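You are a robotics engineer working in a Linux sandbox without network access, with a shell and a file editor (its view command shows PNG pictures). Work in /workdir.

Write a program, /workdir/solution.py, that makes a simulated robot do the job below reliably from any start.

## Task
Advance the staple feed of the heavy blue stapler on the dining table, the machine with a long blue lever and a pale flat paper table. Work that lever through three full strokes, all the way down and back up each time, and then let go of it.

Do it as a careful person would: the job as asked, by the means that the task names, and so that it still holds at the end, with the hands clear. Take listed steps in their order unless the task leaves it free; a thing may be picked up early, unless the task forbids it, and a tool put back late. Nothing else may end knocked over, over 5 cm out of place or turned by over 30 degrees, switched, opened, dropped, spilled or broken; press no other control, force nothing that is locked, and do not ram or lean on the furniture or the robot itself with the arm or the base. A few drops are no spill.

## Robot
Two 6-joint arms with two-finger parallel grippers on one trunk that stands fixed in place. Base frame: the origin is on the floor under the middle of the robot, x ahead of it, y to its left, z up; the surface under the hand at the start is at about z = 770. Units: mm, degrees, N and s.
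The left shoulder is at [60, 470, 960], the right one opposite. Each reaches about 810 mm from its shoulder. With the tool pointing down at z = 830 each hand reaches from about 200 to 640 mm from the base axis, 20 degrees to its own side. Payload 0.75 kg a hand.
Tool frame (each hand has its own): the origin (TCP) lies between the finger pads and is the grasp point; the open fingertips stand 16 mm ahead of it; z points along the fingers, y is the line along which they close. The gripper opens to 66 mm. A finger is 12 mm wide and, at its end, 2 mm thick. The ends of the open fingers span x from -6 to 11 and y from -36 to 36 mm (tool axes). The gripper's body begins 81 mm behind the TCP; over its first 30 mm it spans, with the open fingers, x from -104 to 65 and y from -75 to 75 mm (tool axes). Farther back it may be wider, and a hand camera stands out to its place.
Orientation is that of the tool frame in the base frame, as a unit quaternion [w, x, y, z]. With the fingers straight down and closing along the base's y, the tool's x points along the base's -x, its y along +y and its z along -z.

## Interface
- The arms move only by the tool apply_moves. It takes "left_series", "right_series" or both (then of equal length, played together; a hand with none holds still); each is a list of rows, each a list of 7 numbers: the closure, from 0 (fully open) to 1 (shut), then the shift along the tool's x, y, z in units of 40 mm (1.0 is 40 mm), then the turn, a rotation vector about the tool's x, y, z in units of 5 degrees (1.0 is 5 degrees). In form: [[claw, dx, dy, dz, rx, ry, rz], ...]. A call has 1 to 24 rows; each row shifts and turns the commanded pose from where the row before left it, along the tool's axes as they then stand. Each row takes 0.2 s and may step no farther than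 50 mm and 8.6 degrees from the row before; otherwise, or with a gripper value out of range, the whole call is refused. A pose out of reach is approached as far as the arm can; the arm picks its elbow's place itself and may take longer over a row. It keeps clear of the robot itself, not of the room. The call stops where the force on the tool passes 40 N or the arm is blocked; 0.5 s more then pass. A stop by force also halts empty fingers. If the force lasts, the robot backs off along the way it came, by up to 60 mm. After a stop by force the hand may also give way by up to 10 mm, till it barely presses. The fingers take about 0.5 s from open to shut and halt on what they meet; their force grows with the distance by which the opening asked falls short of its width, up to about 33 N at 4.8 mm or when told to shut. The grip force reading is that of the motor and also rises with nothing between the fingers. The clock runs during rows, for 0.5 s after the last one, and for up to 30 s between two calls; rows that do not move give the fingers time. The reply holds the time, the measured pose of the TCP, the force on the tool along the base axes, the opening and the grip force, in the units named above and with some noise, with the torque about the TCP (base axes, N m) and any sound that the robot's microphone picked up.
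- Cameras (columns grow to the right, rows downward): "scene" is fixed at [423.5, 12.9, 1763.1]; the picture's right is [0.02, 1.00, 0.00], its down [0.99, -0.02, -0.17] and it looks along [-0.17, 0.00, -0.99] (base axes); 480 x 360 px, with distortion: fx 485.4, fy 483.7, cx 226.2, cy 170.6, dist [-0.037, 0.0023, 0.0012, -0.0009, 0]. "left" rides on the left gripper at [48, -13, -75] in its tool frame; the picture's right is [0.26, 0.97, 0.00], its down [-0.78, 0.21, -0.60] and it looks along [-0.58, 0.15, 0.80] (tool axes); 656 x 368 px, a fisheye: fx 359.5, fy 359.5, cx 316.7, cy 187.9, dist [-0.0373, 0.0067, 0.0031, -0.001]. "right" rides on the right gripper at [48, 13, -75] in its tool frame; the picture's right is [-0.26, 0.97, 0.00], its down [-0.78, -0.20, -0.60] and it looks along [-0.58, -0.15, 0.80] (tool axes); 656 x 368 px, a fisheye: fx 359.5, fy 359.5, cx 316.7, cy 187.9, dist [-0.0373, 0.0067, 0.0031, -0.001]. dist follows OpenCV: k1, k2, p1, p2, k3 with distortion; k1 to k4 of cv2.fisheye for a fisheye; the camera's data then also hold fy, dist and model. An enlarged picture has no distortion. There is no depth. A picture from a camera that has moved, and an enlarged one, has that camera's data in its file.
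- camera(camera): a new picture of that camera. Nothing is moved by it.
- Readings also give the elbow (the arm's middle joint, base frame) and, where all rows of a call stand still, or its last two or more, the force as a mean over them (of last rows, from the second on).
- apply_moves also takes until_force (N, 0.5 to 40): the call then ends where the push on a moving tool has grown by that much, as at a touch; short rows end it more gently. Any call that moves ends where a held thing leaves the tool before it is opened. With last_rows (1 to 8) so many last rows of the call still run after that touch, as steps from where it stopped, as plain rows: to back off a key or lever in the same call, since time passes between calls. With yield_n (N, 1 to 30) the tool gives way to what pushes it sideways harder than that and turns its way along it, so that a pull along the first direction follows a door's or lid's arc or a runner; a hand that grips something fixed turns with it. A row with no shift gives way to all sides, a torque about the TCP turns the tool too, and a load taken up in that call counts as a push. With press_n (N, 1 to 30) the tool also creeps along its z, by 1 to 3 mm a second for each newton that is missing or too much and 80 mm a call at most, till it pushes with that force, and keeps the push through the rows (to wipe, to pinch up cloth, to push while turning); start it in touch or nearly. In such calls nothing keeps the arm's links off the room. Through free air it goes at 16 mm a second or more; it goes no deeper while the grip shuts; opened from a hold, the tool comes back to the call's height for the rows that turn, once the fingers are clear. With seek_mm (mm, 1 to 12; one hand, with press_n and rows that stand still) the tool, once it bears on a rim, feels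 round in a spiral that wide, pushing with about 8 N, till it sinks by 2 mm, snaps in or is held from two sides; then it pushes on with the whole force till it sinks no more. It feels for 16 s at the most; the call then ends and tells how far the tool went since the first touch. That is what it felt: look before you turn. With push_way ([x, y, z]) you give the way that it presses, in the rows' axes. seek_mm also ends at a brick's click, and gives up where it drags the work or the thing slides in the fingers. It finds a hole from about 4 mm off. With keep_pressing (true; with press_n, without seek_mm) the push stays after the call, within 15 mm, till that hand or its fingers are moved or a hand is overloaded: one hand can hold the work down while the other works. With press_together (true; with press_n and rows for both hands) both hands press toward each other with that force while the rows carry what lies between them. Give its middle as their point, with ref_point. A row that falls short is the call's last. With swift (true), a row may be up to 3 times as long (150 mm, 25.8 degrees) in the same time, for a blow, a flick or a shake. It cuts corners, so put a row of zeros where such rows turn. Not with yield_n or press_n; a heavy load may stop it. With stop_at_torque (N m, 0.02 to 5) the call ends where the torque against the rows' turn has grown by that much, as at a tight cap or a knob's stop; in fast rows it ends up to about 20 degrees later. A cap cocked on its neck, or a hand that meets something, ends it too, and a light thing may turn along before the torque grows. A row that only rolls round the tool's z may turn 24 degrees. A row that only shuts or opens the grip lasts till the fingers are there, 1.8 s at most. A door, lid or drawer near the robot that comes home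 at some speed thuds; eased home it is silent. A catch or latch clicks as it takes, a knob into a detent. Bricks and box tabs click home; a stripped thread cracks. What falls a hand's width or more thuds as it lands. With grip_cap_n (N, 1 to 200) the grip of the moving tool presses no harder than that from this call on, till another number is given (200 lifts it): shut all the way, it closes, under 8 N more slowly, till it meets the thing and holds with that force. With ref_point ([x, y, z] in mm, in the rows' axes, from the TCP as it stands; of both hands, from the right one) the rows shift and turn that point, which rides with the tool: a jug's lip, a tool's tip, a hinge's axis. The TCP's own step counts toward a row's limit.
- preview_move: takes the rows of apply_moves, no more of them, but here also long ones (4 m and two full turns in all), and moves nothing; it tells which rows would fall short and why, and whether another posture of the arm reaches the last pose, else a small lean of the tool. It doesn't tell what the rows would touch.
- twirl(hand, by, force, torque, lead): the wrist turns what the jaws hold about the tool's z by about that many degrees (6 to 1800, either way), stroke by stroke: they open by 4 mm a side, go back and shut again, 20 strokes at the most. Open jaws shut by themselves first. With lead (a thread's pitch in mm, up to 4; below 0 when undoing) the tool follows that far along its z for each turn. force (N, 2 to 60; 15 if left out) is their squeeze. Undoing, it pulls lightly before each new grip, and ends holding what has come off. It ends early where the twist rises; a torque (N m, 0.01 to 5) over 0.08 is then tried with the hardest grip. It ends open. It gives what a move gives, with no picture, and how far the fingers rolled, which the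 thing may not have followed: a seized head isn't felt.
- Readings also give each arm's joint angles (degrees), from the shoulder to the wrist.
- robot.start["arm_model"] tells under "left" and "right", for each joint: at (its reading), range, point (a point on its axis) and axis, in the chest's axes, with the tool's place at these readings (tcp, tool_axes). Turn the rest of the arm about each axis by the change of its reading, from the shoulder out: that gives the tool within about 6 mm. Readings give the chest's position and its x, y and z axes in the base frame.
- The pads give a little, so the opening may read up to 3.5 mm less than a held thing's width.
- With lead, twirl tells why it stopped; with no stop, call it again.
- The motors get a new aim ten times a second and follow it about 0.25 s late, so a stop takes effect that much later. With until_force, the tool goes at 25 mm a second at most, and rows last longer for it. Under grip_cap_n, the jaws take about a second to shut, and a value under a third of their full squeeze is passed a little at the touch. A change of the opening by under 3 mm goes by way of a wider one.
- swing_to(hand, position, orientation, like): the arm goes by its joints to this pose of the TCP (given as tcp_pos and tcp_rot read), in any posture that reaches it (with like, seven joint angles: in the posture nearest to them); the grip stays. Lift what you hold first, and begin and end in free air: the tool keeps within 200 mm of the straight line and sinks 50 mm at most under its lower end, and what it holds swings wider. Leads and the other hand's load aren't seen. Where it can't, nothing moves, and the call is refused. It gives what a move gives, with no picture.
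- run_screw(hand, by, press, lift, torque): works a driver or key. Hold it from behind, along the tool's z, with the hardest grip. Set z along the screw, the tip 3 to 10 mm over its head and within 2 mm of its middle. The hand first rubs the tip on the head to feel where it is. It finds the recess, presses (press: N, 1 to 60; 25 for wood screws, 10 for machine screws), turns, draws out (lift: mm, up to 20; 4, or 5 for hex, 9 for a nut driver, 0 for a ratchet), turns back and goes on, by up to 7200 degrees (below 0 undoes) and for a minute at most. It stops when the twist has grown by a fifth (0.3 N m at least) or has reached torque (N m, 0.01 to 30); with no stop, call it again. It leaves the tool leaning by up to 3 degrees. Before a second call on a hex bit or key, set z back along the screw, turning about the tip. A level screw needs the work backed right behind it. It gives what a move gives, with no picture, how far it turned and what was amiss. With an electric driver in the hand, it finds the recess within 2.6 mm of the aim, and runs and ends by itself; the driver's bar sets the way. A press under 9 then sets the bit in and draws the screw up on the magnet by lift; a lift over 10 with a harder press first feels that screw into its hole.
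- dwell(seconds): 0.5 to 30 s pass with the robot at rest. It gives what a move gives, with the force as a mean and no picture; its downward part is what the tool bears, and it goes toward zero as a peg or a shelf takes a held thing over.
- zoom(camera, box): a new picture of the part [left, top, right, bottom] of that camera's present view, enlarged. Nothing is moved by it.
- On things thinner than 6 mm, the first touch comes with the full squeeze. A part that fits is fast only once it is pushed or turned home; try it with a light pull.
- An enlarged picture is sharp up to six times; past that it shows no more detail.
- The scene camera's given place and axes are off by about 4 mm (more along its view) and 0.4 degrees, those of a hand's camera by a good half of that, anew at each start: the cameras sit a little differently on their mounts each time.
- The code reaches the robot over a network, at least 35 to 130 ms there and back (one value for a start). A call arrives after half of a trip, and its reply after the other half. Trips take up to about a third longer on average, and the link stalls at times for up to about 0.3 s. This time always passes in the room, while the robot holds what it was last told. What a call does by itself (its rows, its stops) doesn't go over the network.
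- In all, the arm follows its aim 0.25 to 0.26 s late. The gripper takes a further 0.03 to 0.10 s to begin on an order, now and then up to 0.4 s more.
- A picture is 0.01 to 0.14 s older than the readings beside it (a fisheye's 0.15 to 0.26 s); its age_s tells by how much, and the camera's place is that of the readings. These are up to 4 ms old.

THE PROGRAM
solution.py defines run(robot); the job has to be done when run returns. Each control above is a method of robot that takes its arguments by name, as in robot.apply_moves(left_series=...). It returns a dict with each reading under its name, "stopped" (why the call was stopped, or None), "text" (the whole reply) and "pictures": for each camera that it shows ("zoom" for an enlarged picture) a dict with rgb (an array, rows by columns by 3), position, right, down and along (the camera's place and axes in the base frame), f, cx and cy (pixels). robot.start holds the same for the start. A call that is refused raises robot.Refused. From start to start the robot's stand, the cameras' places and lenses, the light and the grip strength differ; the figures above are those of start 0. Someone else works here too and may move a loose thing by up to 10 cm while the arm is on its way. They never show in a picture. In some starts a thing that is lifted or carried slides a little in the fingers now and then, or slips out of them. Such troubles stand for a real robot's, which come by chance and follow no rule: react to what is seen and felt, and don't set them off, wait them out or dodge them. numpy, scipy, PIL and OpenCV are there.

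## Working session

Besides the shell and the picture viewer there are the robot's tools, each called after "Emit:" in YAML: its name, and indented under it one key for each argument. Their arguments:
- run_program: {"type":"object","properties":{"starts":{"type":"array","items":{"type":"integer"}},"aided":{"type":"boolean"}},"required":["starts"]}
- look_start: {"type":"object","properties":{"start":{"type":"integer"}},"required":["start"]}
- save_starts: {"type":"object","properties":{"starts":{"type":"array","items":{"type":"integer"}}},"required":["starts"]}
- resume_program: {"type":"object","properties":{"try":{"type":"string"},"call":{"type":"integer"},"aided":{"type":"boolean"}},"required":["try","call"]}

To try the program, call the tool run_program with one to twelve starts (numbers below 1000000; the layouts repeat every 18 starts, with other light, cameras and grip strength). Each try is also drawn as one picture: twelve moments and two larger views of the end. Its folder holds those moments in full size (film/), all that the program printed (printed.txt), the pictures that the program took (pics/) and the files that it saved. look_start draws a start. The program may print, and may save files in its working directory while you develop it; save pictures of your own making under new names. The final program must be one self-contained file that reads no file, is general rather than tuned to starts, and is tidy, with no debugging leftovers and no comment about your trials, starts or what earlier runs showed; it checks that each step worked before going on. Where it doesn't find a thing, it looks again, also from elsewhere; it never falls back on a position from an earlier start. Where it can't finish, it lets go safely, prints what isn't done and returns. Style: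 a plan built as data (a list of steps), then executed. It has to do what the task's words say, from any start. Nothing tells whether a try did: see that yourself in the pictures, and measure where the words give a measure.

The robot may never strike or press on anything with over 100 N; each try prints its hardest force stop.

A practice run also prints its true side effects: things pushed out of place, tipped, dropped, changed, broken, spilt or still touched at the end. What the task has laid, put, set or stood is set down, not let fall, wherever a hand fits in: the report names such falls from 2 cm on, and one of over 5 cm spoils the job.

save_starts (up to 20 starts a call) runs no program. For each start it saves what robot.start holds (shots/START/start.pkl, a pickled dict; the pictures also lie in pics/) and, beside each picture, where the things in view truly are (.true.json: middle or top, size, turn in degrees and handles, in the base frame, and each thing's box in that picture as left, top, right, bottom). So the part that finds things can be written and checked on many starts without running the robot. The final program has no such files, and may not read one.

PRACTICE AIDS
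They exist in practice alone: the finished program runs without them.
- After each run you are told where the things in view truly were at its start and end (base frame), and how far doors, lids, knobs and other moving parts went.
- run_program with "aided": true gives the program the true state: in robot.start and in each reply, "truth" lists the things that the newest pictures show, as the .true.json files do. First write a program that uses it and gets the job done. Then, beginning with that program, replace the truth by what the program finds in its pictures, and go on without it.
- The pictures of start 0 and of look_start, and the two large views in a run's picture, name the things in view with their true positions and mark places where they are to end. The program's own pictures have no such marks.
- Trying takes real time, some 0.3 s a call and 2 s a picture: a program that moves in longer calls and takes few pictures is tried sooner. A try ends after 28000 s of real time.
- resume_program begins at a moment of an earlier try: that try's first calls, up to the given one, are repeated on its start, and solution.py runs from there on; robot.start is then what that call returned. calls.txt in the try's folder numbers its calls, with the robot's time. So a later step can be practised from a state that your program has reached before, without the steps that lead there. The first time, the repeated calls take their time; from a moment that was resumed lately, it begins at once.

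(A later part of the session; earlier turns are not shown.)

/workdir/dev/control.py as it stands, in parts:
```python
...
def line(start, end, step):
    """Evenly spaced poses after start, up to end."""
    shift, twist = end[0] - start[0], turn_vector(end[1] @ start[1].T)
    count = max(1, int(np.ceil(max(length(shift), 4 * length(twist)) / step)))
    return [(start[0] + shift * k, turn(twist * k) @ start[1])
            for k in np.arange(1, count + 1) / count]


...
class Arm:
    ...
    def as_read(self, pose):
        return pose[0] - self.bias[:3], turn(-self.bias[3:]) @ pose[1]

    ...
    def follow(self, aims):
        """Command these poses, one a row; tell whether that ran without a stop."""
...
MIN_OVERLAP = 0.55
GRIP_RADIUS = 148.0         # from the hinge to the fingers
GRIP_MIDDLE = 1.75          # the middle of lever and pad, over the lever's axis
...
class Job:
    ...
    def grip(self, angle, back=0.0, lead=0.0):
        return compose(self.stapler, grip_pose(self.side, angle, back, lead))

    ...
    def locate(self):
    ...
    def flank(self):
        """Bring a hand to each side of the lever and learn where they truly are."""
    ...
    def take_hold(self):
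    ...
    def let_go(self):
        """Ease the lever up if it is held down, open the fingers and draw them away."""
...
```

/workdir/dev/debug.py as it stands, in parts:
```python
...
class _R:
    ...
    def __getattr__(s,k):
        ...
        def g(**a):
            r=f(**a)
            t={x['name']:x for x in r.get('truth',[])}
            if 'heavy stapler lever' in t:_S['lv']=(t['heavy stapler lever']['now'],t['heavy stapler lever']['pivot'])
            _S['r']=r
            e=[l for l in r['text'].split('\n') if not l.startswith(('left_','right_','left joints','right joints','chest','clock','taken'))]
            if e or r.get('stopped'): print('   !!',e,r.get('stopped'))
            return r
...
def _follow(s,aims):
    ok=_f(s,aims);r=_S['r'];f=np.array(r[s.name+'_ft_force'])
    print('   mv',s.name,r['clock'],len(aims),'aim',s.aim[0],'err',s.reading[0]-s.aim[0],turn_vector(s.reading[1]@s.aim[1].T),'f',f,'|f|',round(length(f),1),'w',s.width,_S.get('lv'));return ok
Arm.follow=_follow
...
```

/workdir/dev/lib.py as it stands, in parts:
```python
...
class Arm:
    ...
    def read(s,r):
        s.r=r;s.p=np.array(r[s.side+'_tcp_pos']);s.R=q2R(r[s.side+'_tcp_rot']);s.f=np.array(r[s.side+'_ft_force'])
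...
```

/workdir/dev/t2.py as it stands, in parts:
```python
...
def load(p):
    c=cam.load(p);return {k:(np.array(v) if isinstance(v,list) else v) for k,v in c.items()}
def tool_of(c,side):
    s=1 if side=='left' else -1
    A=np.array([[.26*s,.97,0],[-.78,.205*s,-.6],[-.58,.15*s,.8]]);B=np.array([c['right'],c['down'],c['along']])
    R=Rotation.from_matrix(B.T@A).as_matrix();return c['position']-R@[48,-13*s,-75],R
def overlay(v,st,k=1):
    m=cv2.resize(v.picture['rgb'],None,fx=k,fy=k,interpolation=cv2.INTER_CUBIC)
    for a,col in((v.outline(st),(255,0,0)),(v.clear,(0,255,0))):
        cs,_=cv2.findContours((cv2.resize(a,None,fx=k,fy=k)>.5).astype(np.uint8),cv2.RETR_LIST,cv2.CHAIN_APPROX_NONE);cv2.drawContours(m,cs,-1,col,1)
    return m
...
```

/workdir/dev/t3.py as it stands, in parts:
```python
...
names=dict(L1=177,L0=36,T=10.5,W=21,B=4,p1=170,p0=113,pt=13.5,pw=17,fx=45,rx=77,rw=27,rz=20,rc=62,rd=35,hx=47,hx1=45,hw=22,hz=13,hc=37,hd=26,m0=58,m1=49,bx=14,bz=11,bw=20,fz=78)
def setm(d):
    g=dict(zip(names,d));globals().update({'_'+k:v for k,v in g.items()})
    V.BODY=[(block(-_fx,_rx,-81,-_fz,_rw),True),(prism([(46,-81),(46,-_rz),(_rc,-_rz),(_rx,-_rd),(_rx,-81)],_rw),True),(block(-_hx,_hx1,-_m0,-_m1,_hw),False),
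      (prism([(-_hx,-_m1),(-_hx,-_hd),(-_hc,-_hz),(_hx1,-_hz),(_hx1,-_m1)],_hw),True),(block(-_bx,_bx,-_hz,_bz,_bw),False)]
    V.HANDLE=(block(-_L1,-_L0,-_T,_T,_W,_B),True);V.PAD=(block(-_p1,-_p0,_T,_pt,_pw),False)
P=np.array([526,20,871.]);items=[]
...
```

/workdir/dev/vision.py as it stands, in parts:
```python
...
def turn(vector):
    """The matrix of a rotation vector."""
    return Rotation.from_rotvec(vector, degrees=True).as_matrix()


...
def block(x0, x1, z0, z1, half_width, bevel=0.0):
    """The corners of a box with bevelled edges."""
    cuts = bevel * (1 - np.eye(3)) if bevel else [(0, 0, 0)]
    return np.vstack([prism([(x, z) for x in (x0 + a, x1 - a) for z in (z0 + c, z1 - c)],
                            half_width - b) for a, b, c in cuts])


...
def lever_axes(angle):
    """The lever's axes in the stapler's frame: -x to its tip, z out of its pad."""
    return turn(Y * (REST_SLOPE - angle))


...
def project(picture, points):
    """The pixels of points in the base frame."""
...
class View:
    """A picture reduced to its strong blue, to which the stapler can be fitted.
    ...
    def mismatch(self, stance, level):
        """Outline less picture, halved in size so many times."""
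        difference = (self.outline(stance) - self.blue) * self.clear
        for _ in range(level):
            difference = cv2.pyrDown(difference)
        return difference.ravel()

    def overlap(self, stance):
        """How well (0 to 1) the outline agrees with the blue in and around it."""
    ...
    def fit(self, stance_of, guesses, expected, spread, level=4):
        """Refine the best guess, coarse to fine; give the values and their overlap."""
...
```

Emit:
run_program:
  starts: [7,2]
  aided: true

```text
start 7: the program ran to its end; ended at 282 s after 224 calls; force stops 3, the hardest at 40 N; side effects: none; picture: runs/010_start7/film.png
truly, at the start (base frame, mm): heavy stapler lever middle [483.0, 20.0, 959.0], turned to -0.0 degrees (shut 0.0, open 50.0); bill booklet middle [390.0, 25.0, 791.0], turned -90.0 degrees; heavy stapler middle [428.0, 20.0, 826.0], turned -90.0 degrees; heavy stapler staple magazine middle [573.0, 20.0, 827.0], slid to 0.0 (shut 0.0, open 85.0)
truly, at the end (base frame, mm): heavy stapler lever middle [483.0, 20.0, 959.0], turned to -0.0 degrees (shut 0.0, open 50.0); heavy stapler staple magazine middle [573.0, 20.0, 827.0], slid to 0.0 (shut 0.0, open 85.0); heavy stapler middle [427.0, 20.0, 826.0], turned -90.0 degrees; bill booklet middle [390.0, 25.0, 791.0], turned -90.0 degrees; bill booklet middle [592.0, -190.0, 771.0], turned 178.0 degrees
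truly, parts that move: heavy stapler lever turns from 0 (shut) to 50 (open) degrees: -0 at the start, -0 to 50 on the way, -0 at the end; heavy stapler staple magazine slides from 0 (shut) to 85 (open) mm: 0 at the start, 0 to 0 on the way, 0 at the end; two-hole punch lever turns from 0 (shut) to 46 (open) degrees: -0 at the start, -0 to -0 on the way, -0 at the end; heavy stapler plunger slides from -1 (shut) to 14 (open) mm: 12.4 at the start, -0 to 14 on the way, 0.3 at the end

start 2: the program ran to its end; ended at 196 s after 135 calls; force stops 3, the hardest at 40 N; side effects: none; picture: runs/010_start2/film.png
truly, at the start (base frame, mm): heavy stapler lever middle [483.0, -30.0, 959.0], turned to -0.0 degrees (shut 0.0, open 50.0); bill booklet middle [390.0, -25.0, 791.0], turned -90.0 degrees; heavy stapler middle [427.0, -30.0, 826.0], turned -90.0 degrees; heavy stapler staple magazine middle [573.0, -30.0, 827.0], slid to 0.0 (shut 0.0, open 85.0)
truly, at the end (base frame, mm): heavy stapler lever middle [483.0, -30.0, 959.0], turned to -0.0 degrees (shut 0.0, open 50.0); heavy stapler plunger middle [500.0, -30.0, 819.0], slid to -0.0 (shut -1.0, open 14.0); heavy stapler staple magazine middle [573.0, -30.0, 827.0], slid to 0.0 (shut 0.0, open 85.0); heavy stapler middle [427.0, -30.0, 826.0], turned -90.0 degrees; bill booklet middle [390.0, -25.0, 791.0], turned -90.0 degrees; bill booklet middle [592.0, -240.0, 771.0], turned 178.0 degrees; small envelope middle [575.0, -445.0, 772.0], turned -92.0 degrees
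truly, parts that move: heavy stapler lever turns from 0 (shut) to 50 (open) degrees: -0 at the start, -0 to 50 on the way, -0 at the end; heavy stapler staple magazine slides from 0 (shut) to 85 (open) mm: 0 at the start, 0 to 0 on the way, 0 at the end; heavy stapler plunger slides from -1 (shut) to 14 (open) mm: 12.3 at the start, -0 to 14 on the way, -0 at the end
```

```bash
cd /workdir/runs; f(){ grep -v '^ *$' $1/printed.txt | sed -E 's/, \[[0-9.]+, -?[0-9.]+, 87[0-9.]+\]\)/)/; s/ +/ /g' | cut -c1-200; }; f 010_start7 | sed -n '8,48p'; f 010_start7 | grep -v '^ [mf]' | cut -c1-100; echo; f 010_start2 | sed -n '8,40p'; f 010_start2 | grep -v '^ [mf]'| cut -c1-100
```

```text
 fit 6 [-20.05, -10.47, -5.51, 0.43, -2.87, -4.01] 0.902 (-0.0)
 fit 6 [-18.37, -8.14, -1.23, -1.65, -3.03, 2.86] 0.877 (-0.0)
 mv right 18.4 1 aim [ 494.9 -205.2 952.4] err [-5.7 -1.6 -0.1] [ 0.3 -0.3 0.2] f [-15. -3.3 -1.3] |f| 15.4 w 66.0 (-0.0)
 fit 6 [-19.42, -8.1, -0.19, -1.87, -3.34, 2.59] 0.858 (-0.0)
 fit 4 [524.15, 14.49, 870.99, -0.43] 0.873 (-0.0)
 fit 3 [0.1, 0.07, 0.13] 0.856 (-0.0)
bring the hands beside it: done (lever at 0.0 degrees)
 mv left 24.6 7 aim [ 477.1 100.5 1008. ] err [-2. 1.5 2.7] [-0.4 -0. -0.4] f [-14.8 7.7 3.2] |f| 17.0 w 66.0 (-0.0)
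 fit 6 [-20.13, -12.05, -3.73, 0.72, -3.42, -4.93] 0.91 (-0.0)
 mv left 28.4 7 aim [ 476.6 27.1 1006.2] err [-1.5 2.4 1.8] [-0. -0.2 -0.1] f [-16. 10.6 2.6] |f| 19.4 w 66.0 (-0.0)
 fit 6 [-21.56, -14.45, -2.68, 1.36, -3.32, -5.11] 0.935 (-0.0)
 mv left 30.8 1 aim [ 478. 29.5 1005.1] err [-1.7 -1.1 0.7] [ 0.4 0.3 -0.3] f [-15.6 8.3 2.8] |f| 17.9 w 66.0 (-0.0)
 mv left 32.4 3 aim [ 478. 29.5 1005.1] err [-2.4 -1.5 0.7] [ 0.2 0.2 -0.3] f [-10. 6. 4.5] |f| 12.5 w 24.7 (-0.0)
take hold of the lever: done (lever at 0.0 degrees)
 mv left 37.2 21 aim [398.4 30. 891.4] err [ 6.3 -3.1 28.8] [-3. 1.5 0.4] f [ 5. -3.8 18. ] |f| 19.1 w 25.7 (44.2)
 fit 3 [42.89, 0.38, -0.37] 0.828 (44.3)
 mv left 39.8 3 aim [396. 30.1 879.7] err [ 7.6 -3.4 35.5] [-3.3 -0.6 0.4] f [-4.5 2.3 25. ] |f| 25.5 w 25.9 (46.1)
 fit 3 [44.56, 0.28, -0.64] 0.828 (46.1)
 !! ['heard: thud'] None
 mv left 42.6 4 aim [393.5 30.1 868. ] err [ 8.3 -3.8 41.8] [-4. -2. 0.6] f [-5. 5.3 28.5] |f| 29.4 w 25.9 (48.2)
 fit 3 [46.53, 0.32, -0.86] 0.82 (48.3)
 mv left 45.0 3 aim [391. 30.1 856.2] err [ 9.7 -4.1 49.1] [-4.7 -2.4 0.6] f [-12.1 11.7 36.1] |f| 39.8 w 25.9 (50.0)
 fit 3 [48.2, 0.38, -0.91] 0.82 (50.0)
 !! ['stops so far: 1, the hardest at 40 N', 'stopped in row 2 (left hand): the force on the tool passed its limit at 40 N (the readings are from after the stop); the commanded pose is now the measure
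 mv left 47.2 2 aim [403. 26.1 913.8] err [0. 0. 0.] [0. 0. 0.] f [-3.6 3.5 10.7] |f| 11.8 w 26.6 (46.6)
 !! ['stops so far: 1, the hardest at 40 N'] None
 fit 3 [44.82, 0.41, -0.1] 0.827 (46.2)
stroke 1 down: the hand was stopped with the lever at 45 degrees
 !! ['stops so far: 1, the hardest at 40 N'] None
 !! ['stops so far: 1, the hardest at 40 N'] None
 mv left 55.4 28 aim [ 478. 29.5 1005.1] err [-8.8 -0.7 -1.8] [ 0.8 -1.4 0.3] f [-14.1 7.5 2.9] |f| 16.2 w 24.7 (2.5)
 !! ['stops so far: 1, the hardest at 40 N'] None
 mv left 56.8 3 aim [ 478. 29.5 1005.1] err [-8.9 -0.5 -2.8] [ 1.1 -2.1 0.1] f [-11.1 8.3 3.1] |f| 14.2 w 66.0 (-0.0)
 !! ['stops so far: 1, the hardest at 40 N'] None
 mv left 59.6 11 aim [ 470. 189. 1004.9] err [ -4.7 -4.5 -11. ] [ 1.2 -0.6 -0. ] f [16.6 -5.5 -7.3] |f| 18.9 w 66.0 (-0.0)
 !! ['stops so far: 1, the hardest at 40 N'] None
 mv left 61.1 5 aim [ 465.3 184.5 1113.6] err [-10.2 -3. -17.5] [ 0.9 -0.3 0.2] f [-1.7 1.4 -9. ] |f| 9.3 w 66.0 (-0.0)
 !! ['stops so far: 1, the hardest at 40 N'] None
 mv right 63.1 7 aim [ 491.6 -205.9 1111.1] err [ -1.8 -2.5 -14.4] [-0.4 1.5 -0. ] f [ 0.8 1.2 -8.3] |f| 8.4 w 66.0 (-0.0)
 fit 4 [524.61, 14.24, 870.76, -0.48] 0.877 (-0.0)
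 !! ['stops so far: 1, the hardest at 40 N'] None
find the stapler: done (lever at 0.0 degrees)
bring the hands beside it: done (lever at 0.0 degrees)
take hold of the lever: done (lever at 0.0 degrees)
 !! ['heard: thud'] None
 !! ['stops so far: 1, the hardest at 40 N', 'stopped in row 2 (left hand): the force on the tool pa
 !! ['stops so far: 1, the hardest at 40 N'] None
stroke 1 down: the hand was stopped with the lever at 45 degrees
 !! ['stops so far: 1, the hardest at 40 N'] None
 !! ['stops so far: 1, the hardest at 40 N'] None
 !! ['stops so far: 1, the hardest at 40 N'] None
 !! ['stops so far: 1, the hardest at 40 N'] None
 !! ['stops so far: 1, the hardest at 40 N'] None
 !! ['stops so far: 1, the hardest at 40 N'] None
 !! ['stops so far: 1, the hardest at 40 N'] None
 !! ['stops so far: 1, the hardest at 40 N'] None
 !! ['stops so far: 1, the hardest at 40 N'] None
 !! ['stops so far: 1, the hardest at 40 N'] None
 !! ['stops so far: 1, the hardest at 40 N'] None
 !! ['stops so far: 1, the hardest at 40 N'] None
 !! ['stops so far: 1, the hardest at 40 N'] None
 !! ['stops so far: 1, the hardest at 40 N'] None
 !! ['stops so far: 1, the hardest at 40 N'] None
 !! ['stops so far: 1, the hardest at 40 N'] None
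 !! ['stops so far: 1, the hardest at 40 N'] None
 !! ['stops so far: 1, the hardest at 40 N'] None
 !! ['stops so far: 1, the hardest at 40 N'] None
 !! ['stops so far: 1, the hardest at 40 N'] None
 !! ['stops so far: 1, the hardest at 40 N'] None
 !! ['stops so far: 1, the hardest at 40 N'] None
 !! ['stops so far: 1, the hardest at 40 N'] None
 !! ['stops so far: 1, the hardest at 40 N'] None
 !! ['stops so far: 1, the hardest at 40 N'] None
 !! ['stops so far: 1, the hardest at 40 N'] None
 !! ['heard: thud', 'stops so far: 1, the hardest at 40 N'] None
 !! ['stops so far: 1, the hardest at 40 N'] None
 !! ['stops so far: 1, the hardest at 40 N'] None
 !! ['stops so far: 1, the hardest at 40 N'] None
 !! ['stops so far: 2, the hardest at 40 N', 'stopped in row 2 (left hand): the force on the tool pa
 !! ['stops so far: 2, the hardest at 40 N'] None
stroke 1 down: the hand was stopped with the lever at 45 degrees
 !! ['stops so far: 2, the hardest at 40 N'] None
 !! ['stops so far: 2, the hardest at 40 N'] None
 !! ['stops so far: 2, the hardest at 40 N'] None
 !! ['stops so far: 2, the hardest at 40 N'] None
 !! ['stops so far: 2, the hardest at 40 N'] None
 !! ['stops so far: 2, the hardest at 40 N'] None
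 !! ['stops so far: 2, the hardest at 40 N'] None
 !! ['stops so far: 2, the hardest at 40 N'] None
 !! ['stops so far: 2, the hardest at 40 N'] None
 !! ['stops so far: 2, the hardest at 40 N'] None
 !! ['stops so far: 2, the hardest at 40 N'] None
 !! ['stops so far: 2, the hardest at 40 N'] None
 !! ['stops so far: 2, the hardest at 40 N'] None
 !! ['stops so far: 2, the hardest at 40 N'] None
 !! ['stops so far: 2, the hardest at 40 N'] None
 !! ['stops so far: 2, the hardest at 40 N'] None
 !! ['stops so far: 2, the hardest at 40 N'] None
 !! ['stops so far: 2, the hardest at 40 N'] None
 !! ['stops so far: 2, the hardest at 40 N'] None
 !! ['stops so far: 2, the hardest at 40 N'] None
 !! ['stops so far: 2, the hardest at 40 N'] None
 !! ['stops so far: 2, the hardest at 40 N'] None
 !! ['stops so far: 2, the hardest at 40 N'] None
 !! ['stops so far: 2, the hardest at 40 N'] None
 !! ['stops so far: 2, the hardest at 40 N'] None
 !! ['stops so far: 2, the hardest at 40 N'] None
 !! ['heard: thud', 'stops so far: 2, the hardest at 40 N'] None
 !! ['stops so far: 2, the hardest at 40 N'] None
 !! ['stops so far: 2, the hardest at 40 N'] None
 !! ['stops so far: 2, the hardest at 40 N'] None
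 !! ['stops so far: 2, the hardest at 40 N'] None
 !! ['stops so far: 2, the hardest at 40 N'] None
stroke 1 down: done (lever at 48.5 degrees)
 !! ['stops so far: 2, the hardest at 40 N'] None
 !! ['stops so far: 2, the hardest at 40 N'] None
 !! ['stops so far: 2, the hardest at 40 N'] None
 !! ['stops so far: 2, the hardest at 40 N'] None
 !! ['stops so far: 2, the hardest at 40 N'] None
stroke 1 up: done (lever at 0.1 degrees)
 !! ['stops so far: 2, the hardest at 40 N'] None
 !! ['stops so far: 2, the hardest at 40 N'] None
 !! ['heard: thud', 'stops so far: 2, the hardest at 40 N'] None
 !! ['stops so far: 2, the hardest at 40 N'] None
 !! ['stops so far: 2, the hardest at 40 N'] None
 !! ['stops so far: 2, the hardest at 40 N'] None
 !! ['stops so far: 2, the hardest at 40 N'] None
 !! ['stops so far: 2, the hardest at 40 N'] None
stroke 2 down: done (lever at 48.5 degrees)
 !! ['stops so far: 2, the hardest at 40 N'] None
 !! ['stops so far: 2, the hardest at 40 N'] None
 !! ['stops so far: 2, the hardest at 40 N'] None
 !! ['stops so far: 2, the hardest at 40 N'] None
 !! ['stops so far: 2, the hardest at 40 N'] None
stroke 2 up: done (lever at 0.1 degrees)
 !! ['stops so far: 2, the hardest at 40 N'] None
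 !! ['stops so far: 2, the hardest at 40 N'] None
 !! ['heard: thud', 'stops so far: 2, the hardest at 40 N'] None
 !! ['stops so far: 2, the hardest at 40 N'] None
 !! ['stops so far: 2, the hardest at 40 N'] None
 !! ['stops so far: 2, the hardest at 40 N'] None
 !! ['stops so far: 3, the hardest at 40 N', 'stopped in row 2 (left hand): the force on the tool pa
 !! ['stops so far: 3, the hardest at 40 N'] None
stroke 3 down: the hand was stopped with the lever at 45 degrees
 !! ['stops so far: 3, the hardest at 40 N'] None
 !! ['stops so far: 3, the hardest at 40 N'] None
 !! ['stops so far: 3, the hardest at 40 N'] None
 !! ['stops so far: 3, the hardest at 40 N'] None
 !! ['stops so far: 3, the hardest at 40 N'] None
 !! ['stops so far: 3, the hardest at 40 N'] None
 !! ['stops so far: 3, the hardest at 40 N'] None
 !! ['stops so far: 3, the hardest at 40 N'] None
 !! ['stops so far: 3, the hardest at 40 N'] None
 !! ['stops so far: 3, the hardest at 40 N'] None
 !! ['stops so far: 3, the hardest at 40 N'] None
 !! ['stops so far: 3, the hardest at 40 N'] None
 !! ['stops so far: 3, the hardest at 40 N'] None
 !! ['stops so far: 3, the hardest at 40 N'] None
 !! ['stops so far: 3, the hardest at 40 N'] None
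 !! ['stops so far: 3, the hardest at 40 N'] None
 !! ['stops so far: 3, the hardest at 40 N'] None
 !! ['stops so far: 3, the hardest at 40 N'] None
 !! ['stops so far: 3, the hardest at 40 N'] None
 !! ['stops so far: 3, the hardest at 40 N'] None
 !! ['stops so far: 3, the hardest at 40 N'] None
 !! ['stops so far: 3, the hardest at 40 N'] None
 !! ['stops so far: 3, the hardest at 40 N'] None
 !! ['stops so far: 3, the hardest at 40 N'] None
 !! ['stops so far: 3, the hardest at 40 N'] None
 !! ['heard: thud', 'stops so far: 3, the hardest at 40 N'] None
 !! ['stops so far: 3, the hardest at 40 N'] None
 !! ['stops so far: 3, the hardest at 40 N'] None
 !! ['stops so far: 3, the hardest at 40 N'] None
 !! ['stops so far: 3, the hardest at 40 N'] None
 !! ['stops so far: 3, the hardest at 40 N'] None
stroke 3 down: done (lever at 48.1 degrees)
 !! ['stops so far: 3, the hardest at 40 N'] None
 !! ['stops so far: 3, the hardest at 40 N'] None
 !! ['stops so far: 3, the hardest at 40 N'] None
 !! ['stops so far: 3, the hardest at 40 N'] None
 !! ['stops so far: 3, the hardest at 40 N'] None
stroke 3 up: done (lever at 0.3 degrees)
 !! ['stops so far: 3, the hardest at 40 N'] None
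 !! ['stops so far: 3, the hardest at 40 N'] None
let go of the lever: done (lever at 0.3 degrees)
 !! ['stops so far: 3, the hardest at 40 N'] None
see that the lever stays up: done (lever at -0.1 degrees)
 !! ['stops so far: 3, the hardest at 40 N'] None
 !! ['stops so far: 3, the hardest at 40 N'] None
raise the hands clear: done (lever at -0.1 degrees)

 mv right 15.2 5 aim [ 457. -194.7 1001.5] err [0.7 0.3 6.2] [ 0.2 -0.6 -0. ] f [ 2.7 -0.1 5. ] |f| 5.7 w 66.0 (-0.0)
 mv left 17.2 7 aim [481.2 194.6 951.9] err [0.3 1.5 8.1] [-0.7 -0.3 0. ] f [4.4 0.3 6.7] |f| 8.0 w 66.0 (-0.0)
 fit 6 [-9.8, -5.11, 0.88, -0.94, -0.33, 1.91] 0.829 (-0.0)
 fit 6 [-2.58, 3.5, 3.72, -2.55, 2.29, 0.18] 0.818 (-0.0)
 mv left 22.4 1 aim [483.8 191.1 948.2] err [-1.2 1.7 4.5] [-0.7 -0. 0. ] f [-5.3 3.9 2.1] |f| 6.9 w 66.0 (-0.0)
 fit 6 [-3.8, 4.84, 2.23, -2.6, 2.43, 0.48] 0.816 (-0.0)
 fit 4 [525.77, -34.99, 870.08, -0.24] 0.779 (-0.0)
 fit 4 [593.21, -420.57, 870.87, -84.79] 0.245 (-0.0)
 fit 3 [-0.19, -0.09, 0.17] 0.825 (-0.0)
bring the hands beside it: done (lever at 0.0 degrees)
 mv right 29.9 8 aim [ 467.3 -104.6 1000.6] err [-2.2 -1.6 3.1] [ 0.3 -0.1 0.4] f [-12.9 -6.4 2.5] |f| 14.6 w 66.0 (-0.0)
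 mv right 30.7 1 aim [ 468.8 -103.4 998.4] err [-0.9 -1.3 3.3] [ 0.4 -0. 0.3] f [-12.3 -7.3 4. ] |f| 14.9 w 66.0 (-0.0)
 fit 6 [-8.6, -7.43, -0.69, 0.16, -0.93, 2.64] 0.844 (-0.0)
 mv right 34.9 7 aim [ 466.5 -27.2 1002.1] err [-0.6 -1.5 2.3] [0.2 0. 0.1] f [-13.9 -8.5 2.7] |f| 16.5 w 66.0 (-0.0)
 fit 6 [-9.67, -7.09, -0.88, -0.86, -0.31, 4.09] 0.845 (-0.0)
 mv right 38.2 3 aim [ 466.5 -27.2 1002.1] err [ 0.8 -1. 3.4] [ 0.4 0.2 -0.1] f [-10.5 -6.6 3.2] |f| 12.8 w 24.5 (0.2)
take hold of the lever: done (lever at 0.0 degrees)
 mv right 43.1 21 aim [387.9 -27.2 888.6] err [ 7.6 1.3 32. ] [ 3.4 1.6 -0.2] f [ 0. -8. 20.7] |f| 22.2 w 25.8 (43.7)
 fit 3 [41.94, 0.46, 0.24] 0.827 (43.8)
 mv right 45.8 3 aim [385.4 -27.2 876.9] err [ 8.1 1.4 37.6] [ 3.8 -0.9 -0.4] f [ -9.2 -12.1 26.2] |f| 30.3 w 25.8 (46.1)
 fit 3 [44.31, 0.77, 0.38] 0.827 (46.1)
 !! ['heard: thud'] None
 mv right 48.6 4 aim [382.9 -27.2 865.2] err [ 8.6 1.9 42.8] [ 4.5 -2.2 -0.1] f [-12.6 -16.5 31.3] |f| 37.6 w 25.5 (48.5)
 fit 3 [46.77, 0.74, 0.35] 0.824 (48.6)
 !! ['stops so far: 1, the hardest at 40 N', 'stopped in row 3 (right hand): the force on the tool passed its limit at 40 N (the readings are from after the stop); the commanded pose is now the measur
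 mv right 51.2 3 aim [393.1 -25.1 913.6] err [0. 0. 0.] [0. 0. 0.] f [-1.7 -2.7 9.8] |f| 10.3 w 25.8 (46.4)
 !! ['stops so far: 1, the hardest at 40 N'] None
 fit 3 [44.25, 0.4, 0.57] 0.825 (46.1)
stroke 1 down: the hand was stopped with the lever at 44 degrees
 !! ['stops so far: 1, the hardest at 40 N'] None
 !! ['stops so far: 1, the hardest at 40 N'] None
 mv right 59.2 26 aim [ 467.5 -27.6 1002.3] err [-5.9 -0.3 -0.4] [-1. -1.8 -0.6] f [-9.8 -3.2 2.2] |f| 10.5 w 24.5 (2.6)
 !! ['stops so far: 1, the hardest at 40 N'] None
find the stapler: done (lever at 0.0 degrees)
bring the hands beside it: done (lever at 0.0 degrees)
take hold of the lever: done (lever at 0.0 degrees)
 !! ['heard: thud'] None
 !! ['stops so far: 1, the hardest at 40 N', 'stopped in row 3 (right hand): the force on the tool p
 !! ['stops so far: 1, the hardest at 40 N'] None
stroke 1 down: the hand was stopped with the lever at 44 degrees
 !! ['stops so far: 1, the hardest at 40 N'] None
 !! ['stops so far: 1, the hardest at 40 N'] None
 !! ['stops so far: 1, the hardest at 40 N'] None
 !! ['stops so far: 1, the hardest at 40 N'] None
 !! ['stops so far: 1, the hardest at 40 N'] None
 !! ['stops so far: 1, the hardest at 40 N'] None
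 !! ['stops so far: 1, the hardest at 40 N'] None
 !! ['stops so far: 1, the hardest at 40 N'] None
 !! ['stops so far: 1, the hardest at 40 N'] None
 !! ['stops so far: 1, the hardest at 40 N'] None
 !! ['stops so far: 1, the hardest at 40 N'] None
 !! ['stops so far: 1, the hardest at 40 N'] None
 !! ['stops so far: 1, the hardest at 40 N'] None
 !! ['stops so far: 1, the hardest at 40 N'] None
 !! ['stops so far: 1, the hardest at 40 N'] None
 !! ['stops so far: 1, the hardest at 40 N'] None
 !! ['stops so far: 1, the hardest at 40 N'] None
 !! ['stops so far: 1, the hardest at 40 N'] None
 !! ['stops so far: 1, the hardest at 40 N'] None
 !! ['stops so far: 1, the hardest at 40 N'] None
 !! ['stops so far: 1, the hardest at 40 N'] None
 !! ['stops so far: 1, the hardest at 40 N'] None
 !! ['stops so far: 1, the hardest at 40 N'] None
 !! ['stops so far: 1, the hardest at 40 N'] None
 !! ['stops so far: 1, the hardest at 40 N'] None
 !! ['heard: thud', 'stops so far: 1, the hardest at 40 N'] None
 !! ['stops so far: 1, the hardest at 40 N'] None
 !! ['stops so far: 1, the hardest at 40 N'] None
 !! ['stops so far: 1, the hardest at 40 N'] None
 !! ['stops so far: 2, the hardest at 40 N', 'stopped in row 3 (right hand): the force on the tool p
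 !! ['stops so far: 2, the hardest at 40 N'] None
stroke 1 down: the hand was stopped with the lever at 45 degrees
 !! ['stops so far: 2, the hardest at 40 N'] None
 !! ['stops so far: 2, the hardest at 40 N'] None
 !! ['stops so far: 2, the hardest at 40 N'] None
 !! ['stops so far: 2, the hardest at 40 N'] None
 !! ['stops so far: 2, the hardest at 40 N'] None
 !! ['stops so far: 2, the hardest at 40 N'] None
 !! ['stops so far: 2, the hardest at 40 N'] None
 !! ['stops so far: 2, the hardest at 40 N'] None
 !! ['stops so far: 2, the hardest at 40 N'] None
 !! ['stops so far: 2, the hardest at 40 N'] None
 !! ['stops so far: 2, the hardest at 40 N'] None
 !! ['stops so far: 2, the hardest at 40 N'] None
 !! ['stops so far: 2, the hardest at 40 N'] None
 !! ['stops so far: 2, the hardest at 40 N'] None
 !! ['stops so far: 2, the hardest at 40 N'] None
 !! ['stops so far: 2, the hardest at 40 N'] None
 !! ['stops so far: 2, the hardest at 40 N'] None
 !! ['stops so far: 2, the hardest at 40 N'] None
 !! ['stops so far: 2, the hardest at 40 N'] None
 !! ['stops so far: 2, the hardest at 40 N'] None
 !! ['stops so far: 2, the hardest at 40 N'] None
 !! ['stops so far: 2, the hardest at 40 N'] None
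 !! ['stops so far: 2, the hardest at 40 N'] None
 !! ['stops so far: 2, the hardest at 40 N'] None
 !! ['stops so far: 2, the hardest at 40 N'] None
 !! ['stops so far: 2, the hardest at 40 N'] None
 !! ['stops so far: 2, the hardest at 40 N'] None
 !! ['stops so far: 2, the hardest at 40 N'] None
 !! ['stops so far: 2, the hardest at 40 N'] None
 !! ['stops so far: 2, the hardest at 40 N'] None
 !! ['heard: thud', 'stops so far: 2, the hardest at 40 N'] None
 !! ['stops so far: 2, the hardest at 40 N'] None
 !! ['stops so far: 2, the hardest at 40 N'] None
 !! ['stops so far: 2, the hardest at 40 N'] None
 !! ['stops so far: 3, the hardest at 40 N', 'stopped in row 2 (right hand): the force on the tool p
 !! ['stops so far: 3, the hardest at 40 N'] None
stroke 1 down: the hand was stopped with the lever at 45 degrees
 !! ['stops so far: 3, the hardest at 40 N'] None
 !! ['stops so far: 3, the hardest at 40 N'] None
 !! ['stops so far: 3, the hardest at 40 N'] None
 !! ['stops so far: 3, the hardest at 40 N'] None
 !! ['stops so far: 3, the hardest at 40 N'] None
 !! ['stops so far: 3, the hardest at 40 N'] None
NOT DONE: stroke 1 down; stroke 1 up; stroke 2 down; stroke 2 up; stroke 3 down; stroke 3 up; let go
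```

```bash
cd /workdir/dev; sed -i "s/'clock','taken'/'clock','taken','stops so','stopped'/; s/print('   !!',e,r.get('stopped'))/print('   !!',e,str(r.get('stopped'))[:70])/; s/'|f|',round(length(f),1),/'|f|',round(length(f),1),'T',r[s.name+'_torque'],/" debug.py
cat > t4.py <<'EOF'
from t2 import *
import glob
P=np.array([526,20,871.]);o=[]
fs=[f[:-4] for f in sorted(glob.glob('/workdir/runs/010_start7/pics/*right.png'))][3:8];print([f[-9:] for f in fs])
for k,(n,ang) in enumerate([(fs[0],0),(fs[4],50)]):
    c=load(n);T=tool_of(c,'right');v=View(c,T)
    def st(x):
        Q=turn(x[3:6]).T;return (T[0]+Q@(P-T[0]-x[:3]),Q),ang
    if k==0:x,ov=v.fit(st,[np.r_[a*c['right']+b*c['down'],0,0,0] for a in range(-45,46,15) for b in range(-45,46,15)],np.zeros(6),[12]*3+[4]*3)
    m=overlay(v,st(x),3);cv2.circle(m,tuple((project(c,st(x)[0][0]-21*Y)*3+1).astype(int)),3,(255,255,0));o.append(m[30:1020,580:1320])
cv2.imwrite('/workdir/pics/c.png',np.hstack(o)[...,::-1])
EOF
python3 t4.py
cat > e4.py <<'EOF'
import pickle
def run(robot):
    _S.clear();job=Job(_R(robot));job.locate();job.flank();job.take_hold();h=job.worker;log=[]
    def mv(angle,lead,roll=0,pitch=0,out=0):
        p,R=job.grip(angle,lead=lead);p=p-out*lever_axes(angle)[:,0]
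        aim=h.as_read((p,turn(pitch*job.side*X)@turn(-roll*Y)@R));print('cmd',angle,lead,roll,pitch,out,end='')
        h.follow(line(h.aim,aim,5));r=_S['r'];log.append((h.name,aim,{k:v for k,v in r.items() if k!='pictures'}))
    for a in range(5,51,5): mv(a,a*.4)
    mv(50,20,5);mv(50,20,10);mv(50,20,10,4);mv(50,20,10,4,6);mv(50,25,10,4,6);mv(50,30,10,4,6);mv(50,35,10,4,6);mv(50,35,15,4,6);mv(50,35,15,4,12)
    mv(50,25,10,4,6);mv(50,15,5,2,3)
    for a in range(40,-1,-10): mv(a,0)
    job.angle=0;job.let_go();pickle.dump((robot.start['arm_model'],log),open('log.pkl','wb'));print(' \n'*1300)
EOF
sed -i 's/GRIP_RADIUS = 148.0 /GRIP_RADIUS = 158.0 /' control.py
cat vision.py control.py debug.py e4.py > ../solution.py
```

```text
['018_right', '032_right', '035_right', '039_right', '042_right']
```

View /workdir/pics/c.png

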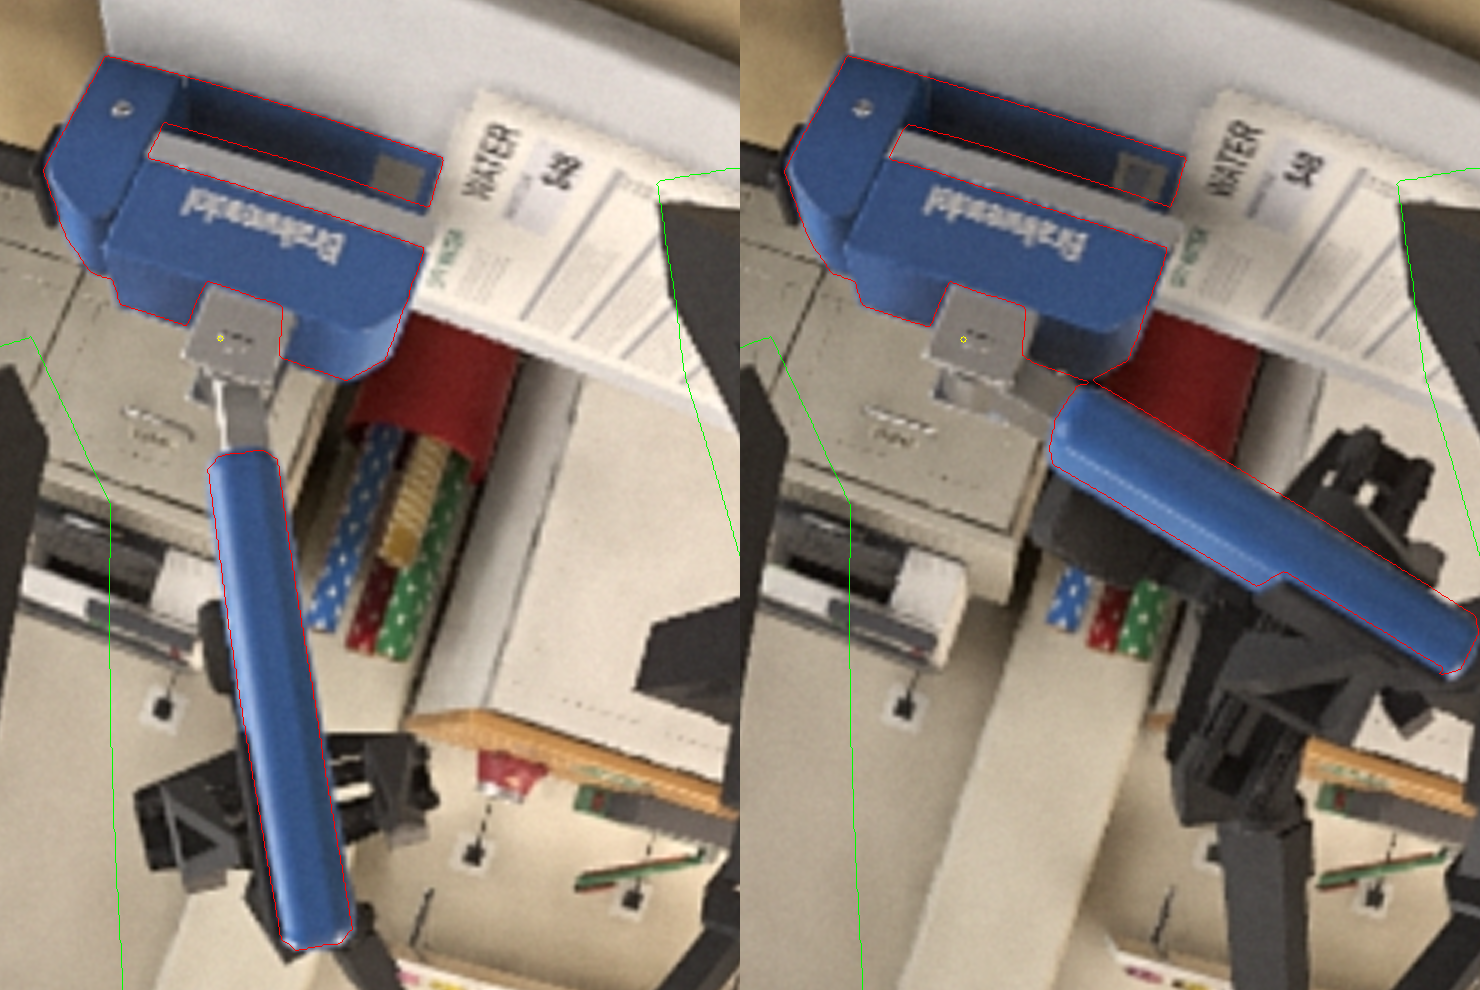

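Emit:
run_program:
  starts: [2]
  aided: true

```text
start 2: the program ran to its end; ended at 83 s after 52 calls; force stops 0; side effects: none; picture: runs/011_start2/film.png
truly, at the start (base frame, mm): heavy stapler lever middle [483.0, -30.0, 959.0], turned to -0.0 degrees (shut 0.0, open 50.0); bill booklet middle [390.0, -25.0, 791.0], turned -90.0 degrees; heavy stapler middle [427.0, -30.0, 826.0], turned -90.0 degrees; heavy stapler staple magazine middle [573.0, -30.0, 827.0], slid to 0.0 (shut 0.0, open 85.0)
truly, at the end (base frame, mm): heavy stapler lever middle [483.0, -30.0, 959.0], turned to -0.0 degrees (shut 0.0, open 50.0); heavy stapler staple magazine middle [573.0, -30.0, 827.0], slid to 0.0 (shut 0.0, open 85.0); heavy stapler middle [427.0, -30.0, 826.0], turned -90.0 degrees; bill booklet middle [390.0, -25.0, 791.0], turned -90.0 degrees; bill booklet middle [592.0, -240.0, 771.0], turned 178.0 degrees; small envelope middle [575.0, -445.0, 772.0], turned -92.0 degrees
truly, parts that move: heavy stapler lever turns from 0 (shut) to 50 (open) degrees: -0 at the start, -0 to 50 on the way, -0 at the end; heavy stapler staple magazine slides from 0 (shut) to 85 (open) mm: 0 at the start, 0 to 0 on the way, 0 at the end
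```

```bash
cd /workdir/dev; cat > f.sh <<'EOF'
grep -v '^ *$' /workdir/runs/$1/printed.txt | sed -E 's/, \[[0-9.]+, -?[0-9.]+, 87[0-9.]+\]\)/)/; s/ +/ /g; s/aim \[[^]]*\] //' | cut -c1-200
EOF
bash f.sh 011_start2 | grep -A1 '^cmd' | head -28
python3 - <<'EOF'
s=open('t3.py').read()
a=s.index("P=np.array");
head=s[:a].replace("bx=14,","bx=14,bx1=14,r0=46,lo=0,").replace("block(-_bx,_bx,","block(-_bx,_bx1,").replace("(46,-81),(46,","(_r0,-81),(_r0,").replace("-_T,_T,_W","_lo-_T,_lo+_T,_W").replace("-_p0,_T,","-_p0,_lo+_T,").replace("-81,-_fz","-_fz-1,-_fz").replace("-81","-_fz").replace("fz=78","fz=80")
open('t5.py','w').write(head+'''
import glob,re
items=[]
def add(P,seq,z=False):
    P=np.array(P,float);vs=[]
    for n,ang in seq:
        c=load(n if n[0]=='/' else '/workdir/runs/'+n);T=(P,0) if z else tool_of(c,n.split('_')[-1])
        def st(x,T=T,ang=ang):
            Q=turn(x[3:6]).T;return (T[0]+Q@(P-T[0]-x[:3]),Q),ang
        vs.append((View(c,None if z else T),st))
    sp=np.array([6]*3+[.4]*3) if z else np.array([12]*3+[4]*3);v,st=vs[0]
    x,ov=v.fit(st,[np.r_[a*c['right']+b*c['down'],0,0,0] for a in range(-45,46,15) for b in range(-45,46,15)],np.zeros(6),sp)
    items.append([vs,None,x,sp,seq[0][0][-26:]])
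P7=[526,20,871];P2=[526,-30,871]
g=lambda r,s:[f[:-4] for f in sorted(glob.glob(f'/workdir/runs/{r}/pics/*{s}.png'))]
add(P7,list(zip(g('010_start7','right')[3:8],[0,44.3,46.1,48.3,50]))[::2])
add(P2,list(zip(g('010_start2','left')[3:7],[0,43.8,46.1,48.6]))[::3])
add(P7,[('005_start7/pics/011_right',0),('005_start7/pics/023_right',27.1),('005_start7/pics/037_right',50)])
for n in g('010_start7','left')[1:4]+['003_start7/pics/016_left','003_start7/pics/004_right','003_start7/pics/009_right']: add(P7,[(n,0)])
for n in g('010_start2','right')[1:4]: add(P2,[(n,0)])
add(P7,[('003_start7/pics/001_zoom',0)],True)
d0=np.array(list(names.values()),float);d=d0.copy();nd=len(d)
for it in range(10):
    N=nd+6*len(items);H=np.zeros((N,N));g=np.zeros(N);H[:nd,:nd]+=np.eye(nd)*1;g[:nd]+=(d-d0)*1;tot=0
    for i,(vs,_,x,sp,n) in enumerate(items):
        def f(y): setm(y[:nd]);return np.r_[np.concatenate([v.mismatch(st(y[nd:]),1)*(2 if len(vs)>1 else 1) for v,st in vs]),2*y[nd:]/sp]
        y=np.r_[d,x];r=f(y);tot+=r@r;h=np.r_[[.6]*nd,[.5]*3,[.2]*3]
        J=np.array([(f(y+e)-f(y-e))/(2*e.sum()) for e in np.diag(h)]);ix=np.r_[:nd,nd+6*i:nd+6*i+6]
        H[np.ix_(ix,ix)]+=J@J.T;g[ix]+=J@r
    s=-np.linalg.solve(H,g)*1.4;d+=s[:nd]
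    for i,a in enumerate(items):a[2]=a[2]+s[nd+6*i:nd+6*i+6]
    print(round(tot),end=' ')
setm(d);print({k:round(float(v),1) for k,v in zip(names,d)})
for vs,_,x,sp,n in items: print(n,x,[round(v.overlap(st(x)),3) for v,st in vs])
''')
EOF
python3 t5.py
```

```text
cmd 5 2.0 0 0 0 mv right 37.9 5 err [ 4.9 -1.2 3.4] [ 0.9 0.7 -0. ] f [12.9 3.9 2.1] |f| 13.6 T [-0.38, 0.13, 0.5] w 24.5 (4.2)
cmd 10 4.0 0 0 0 mv right 39.4 4 err [ 5.7 -0.9 4.5] [ 0.9 0.7 -0.2] f [11.7 7.4 3.7] |f| 14.3 T [-0.72, 0.2, 0.07] w 24.5 (9.3)
cmd 15 6.0 0 0 0 mv right 41.0 5 err [ 7.1 -0.8 6.2] [ 1. 0.6 -0.2] f [14.6 8.4 3. ] |f| 17.1 T [-0.56, 0.16, 0.19] w 24.5 (14.3)
cmd 20 8.0 0 0 0 mv right 42.5 4 err [ 7.9 -0.6 8.5] [ 1.2 0.9 -0.7] f [12.7 8.1 6.3] |f| 16.3 T [-0.77, 0.32, 0.13] w 24.5 (19.2)
cmd 25 10.0 0 0 0 mv right 43.9 4 err [10.1 -0.9 13.4] [ 1.2 2.1 -1.2] f [10.7 7.2 8.1] |f| 15.2 T [-0.48, 0.68, 0.07] w 24.5 (22.9)
cmd 30 12.0 0 0 0 mv right 45.5 5 err [10.3 -0.9 16.2] [ 1.7 1.7 -1.2] f [11.2 9.9 9.9] |f| 17.9 T [-0.84, 0.65, 0.05] w 24.8 (27.7)
cmd 35 14.0 0 0 0 mv right 47.0 4 err [10.6 -0.6 19.7] [ 2.1 1.8 -1.3] f [ 9.8 4.8 12.1] |f| 16.3 T [-0.61, 0.84, 0.11] w 24.8 (32.3)
cmd 40 16.0 0 0 0 mv right 48.6 5 err [11.1 0.1 24.8] [ 2.7 1.6 -0.9] f [ 5.4 -1.2 15.4] |f| 16.4 T [-0.58, 0.84, 0.08] w 25.0 (36.3)
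cmd 45 18.0 0 0 0 mv right 50.2 5 err [ 9.6 0.2 27.2] [ 3.1 1.1 -0.6] f [ 3.1 -3.8 17.6] |f| 18.3 T [-0.5, 0.8, 0.17] w 25.2 (41.3)
cmd 50 20.0 0 0 0 mv right 51.9 5 err [ 7.4 0.3 29.9] [ 3.1 0.9 -0.3] f [ -7. -13. 22.6] |f| 27.0 T [-0.62, 0.66, 0.07] w 25.2 (46.4)
cmd 50 20 5 0 0 mv right 53.5 5 err [ 7.1 0.3 26.6] [ 3.3 2.3 -0.2] f [ -8.3 -11.3 19.9] |f| 24.3 T [0.02, 1.06, 0.07] w 25.8 (47.4)
cmd 50 20 10 0 0 !! ['heard: thud'] None
 mv right 54.9 4 err [ 7.1 0.6 24.8] [ 3.1 2.9 -0.4] f [-6.7 -9.4 17.3] |f| 20.8 T [0.1, 1.16, 0.18] w 26.8 (48.3)
cmd 50 20 10 4 0 mv right 56.4 4 err [ 7.1 0.9 24. ] [ 3.4 1.2 -0.3] f [ 1.5 -7.4 12.5] |f| 14.6 T [0.88, 0.68, 0.48] w 26.8 (49.0)
cmd 50 20 10 4 6 mv right 57.4 2 err [12.7 0.5 24.2] [ 3.6 1.8 -1.5] f [12.8 5.7 8.1] |f| 16.2 T [0.76, 0.76, 0.51] w 26.8 (48.4)
cmd 50 25 10 4 6 mv right 58.2 1 err [13.7 0.5 29. ] [ 3.6 1.8 -1.5] f [ 8.3 1.8 16.3] |f| 18.4 T [0.11, 0.99, 0.27] w 26.8 (48.4)
cmd 50 30 10 4 6 mv right 59.3 2 err [14.3 0.5 31.6] [ 3.6 1. -1.6] f [ 5. -3. 19.2] |f| 20.1 T [-0.46, 0.79, 0.0] w 26.8 (49.2)
cmd 50 35 10 4 6 mv right 60.4 2 err [14.8 0.6 34.3] [ 3.8 0.2 -1.6] f [-0.7 -4.8 23.4] |f| 23.9 T [-0.74, 0.68, -0.2] w 26.8 (50.0)
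cmd 50 35 15 4 6 mv right 62.0 5 err [15.2 0.6 34.3] [ 4.1 3.2 -1.8] f [-3. -6.3 23.4] |f| 24.4 T [-0.12, 1.32, -0.06] w 27.2 (50.0)
cmd 50 35 15 4 12 mv right 63.0 2 err [21.1 0.6 32.9] [ 4.3 2.8 -2.3] f [15.1 4. 17.5] |f| 23.5 T [-0.25, 1.3, 0.12] w 27.5 (50.0)
cmd 50 25 10 4 6 mv right 64.7 5 err [14. 0.5 28.1] [ 3.7 -0.3 -1.9] f [ 2.4 -2.3 13.7] |f| 14.1 T [0.72, 0.35, 0.03] w 27.2 (48.7)
cmd 50 15 5 2 3 mv right 66.3 5 err [10.5 0.8 25.5] [ 2.8 -0.5 -1.5] f [ 0.2 0.9 17.1] |f| 17.1 T [-0.75, 0.36, -0.29] w 26.8 (46.1)
cmd 40 0 0 0 0 mv right 69.5 13 err [ 7.8 0.8 13.9] [ 2.2 0. -1.1] f [4. 6.1 6.4] |f| 9.7 T [0.11, 0.23, -0.21] w 25.8 (34.6)
cmd 30 0 0 0 0 mv right 71.8 8 err [6.3 0.6 8.2] [ 1.8 0.2 -0.9] f [3.6 5.5 3. ] |f| 7.2 T [0.04, 0.14, -0.12] w 25.0 (26.7)
cmd 20 0 0 0 0 mv right 74.2 9 err [5. 0.4 4.9] [ 1.3 0.3 -0.8] f [1.8 1.3 1.7] |f| 2.8 T [0.4, 0.05, -0.03] w 24.8 (17.9)
cmd 10 0 0 0 0 mv right 76.5 8 err [3.2 0.1 2.8] [ 0.7 0.3 -0.6] f [-2.9 -1.3 2.9] |f| 4.3 T [0.29, -0.05, 0.19] w 24.5 (9.0)
cmd 0 0 0 0 0 mv right 78.7 8 err [ 0.6 -0.2 1.2] [ 0.2 -0.1 -0.4] f [-10.5 -5.3 1.8] |f| 11.9 T [0.37, -0.04, -0.02] w 24.5 (-0.0)
 mv right 80.1 3 err [-0.4 0.4 1.2] [0. 0. 0.1] f [-12.6 -7.6 2.5] |f| 14.9 T [-0.15, 0.03, -0.33] w 65.5 (-0.0)
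24625 15870 13651 13079 12794 12629 12477 12336 12249 12173 {'L1': 174.7, 'L0': 30.7, 'T': 9.9, 'W': 19.0, 'B': 4.2, 'p1': 167.5, 'p0': 111.9, 'pt': 15.8, 'pw': 16.4, 'fx': 38.8, 'rx': 78.4, 'rw': 22.9, 'rz': 24.5, 'rc': 62.6, 'rd': 35.1, 'hx': 43.1, 'hx1': 48.4, 'hw': 21.6, 'hz': 16.0, 'hc': 32.4, 'hd': 30.0, 'm0': 69.6, 'm1': 49.9, 'bx': 12.9, 'bx1': 13.5, 'r0': 46.0, 'lo': 2.4, 'bz': 6.8, 'bw': 21.5, 'fz': 81.7}
/010_start7/pics/018_right [-11.1  -2.8  -3.9  -1.2  -3.1   3.4] [0.849, 0.868, 0.866]
s/010_start2/pics/019_left [ 1.2  7.8  0.7 -2.6  2.5  0. ] [0.832, 0.852]
005_start7/pics/011_right [-11.1  -2.6  -2.5  -0.4  -3.4   3.1] [0.877, 0.866, 0.858]
s/010_start7/pics/010_left [-15.   -7.4  -4.6   1.2  -2.7  -4.1] [0.887]
s/010_start7/pics/022_left [-15.7  -9.4  -3.9   1.6  -3.2  -4.4] [0.893]
s/010_start7/pics/025_left [-16.3 -10.3  -4.    1.4  -3.2  -4.4] [0.938]
003_start7/pics/016_left [-3.9  3.3  0.8  2.7 -0.4 -0.4] [0.87]
003_start7/pics/004_right [-8.5 -2.6  6.6 -0.4 -0.6  2.1] [0.902]
003_start7/pics/009_right [-11.1  -2.7   0.3  -1.2  -4.7   3.6] [0.841]
/010_start2/pics/010_right [-5.4 -1.1  0.2 -0.7 -0.2  2.2] [0.815]
/010_start2/pics/024_right [-3.4 -2.   0.1 -0.6 -0.5  3.9] [0.825]
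/010_start2/pics/028_right [-6.4  0.4 -2.6 -1.8 -0.2  5.5] [0.856]
003_start7/pics/001_zoom [ 4.3  6.1 -1.   0.   0.1 -0. ] [0.886]
```

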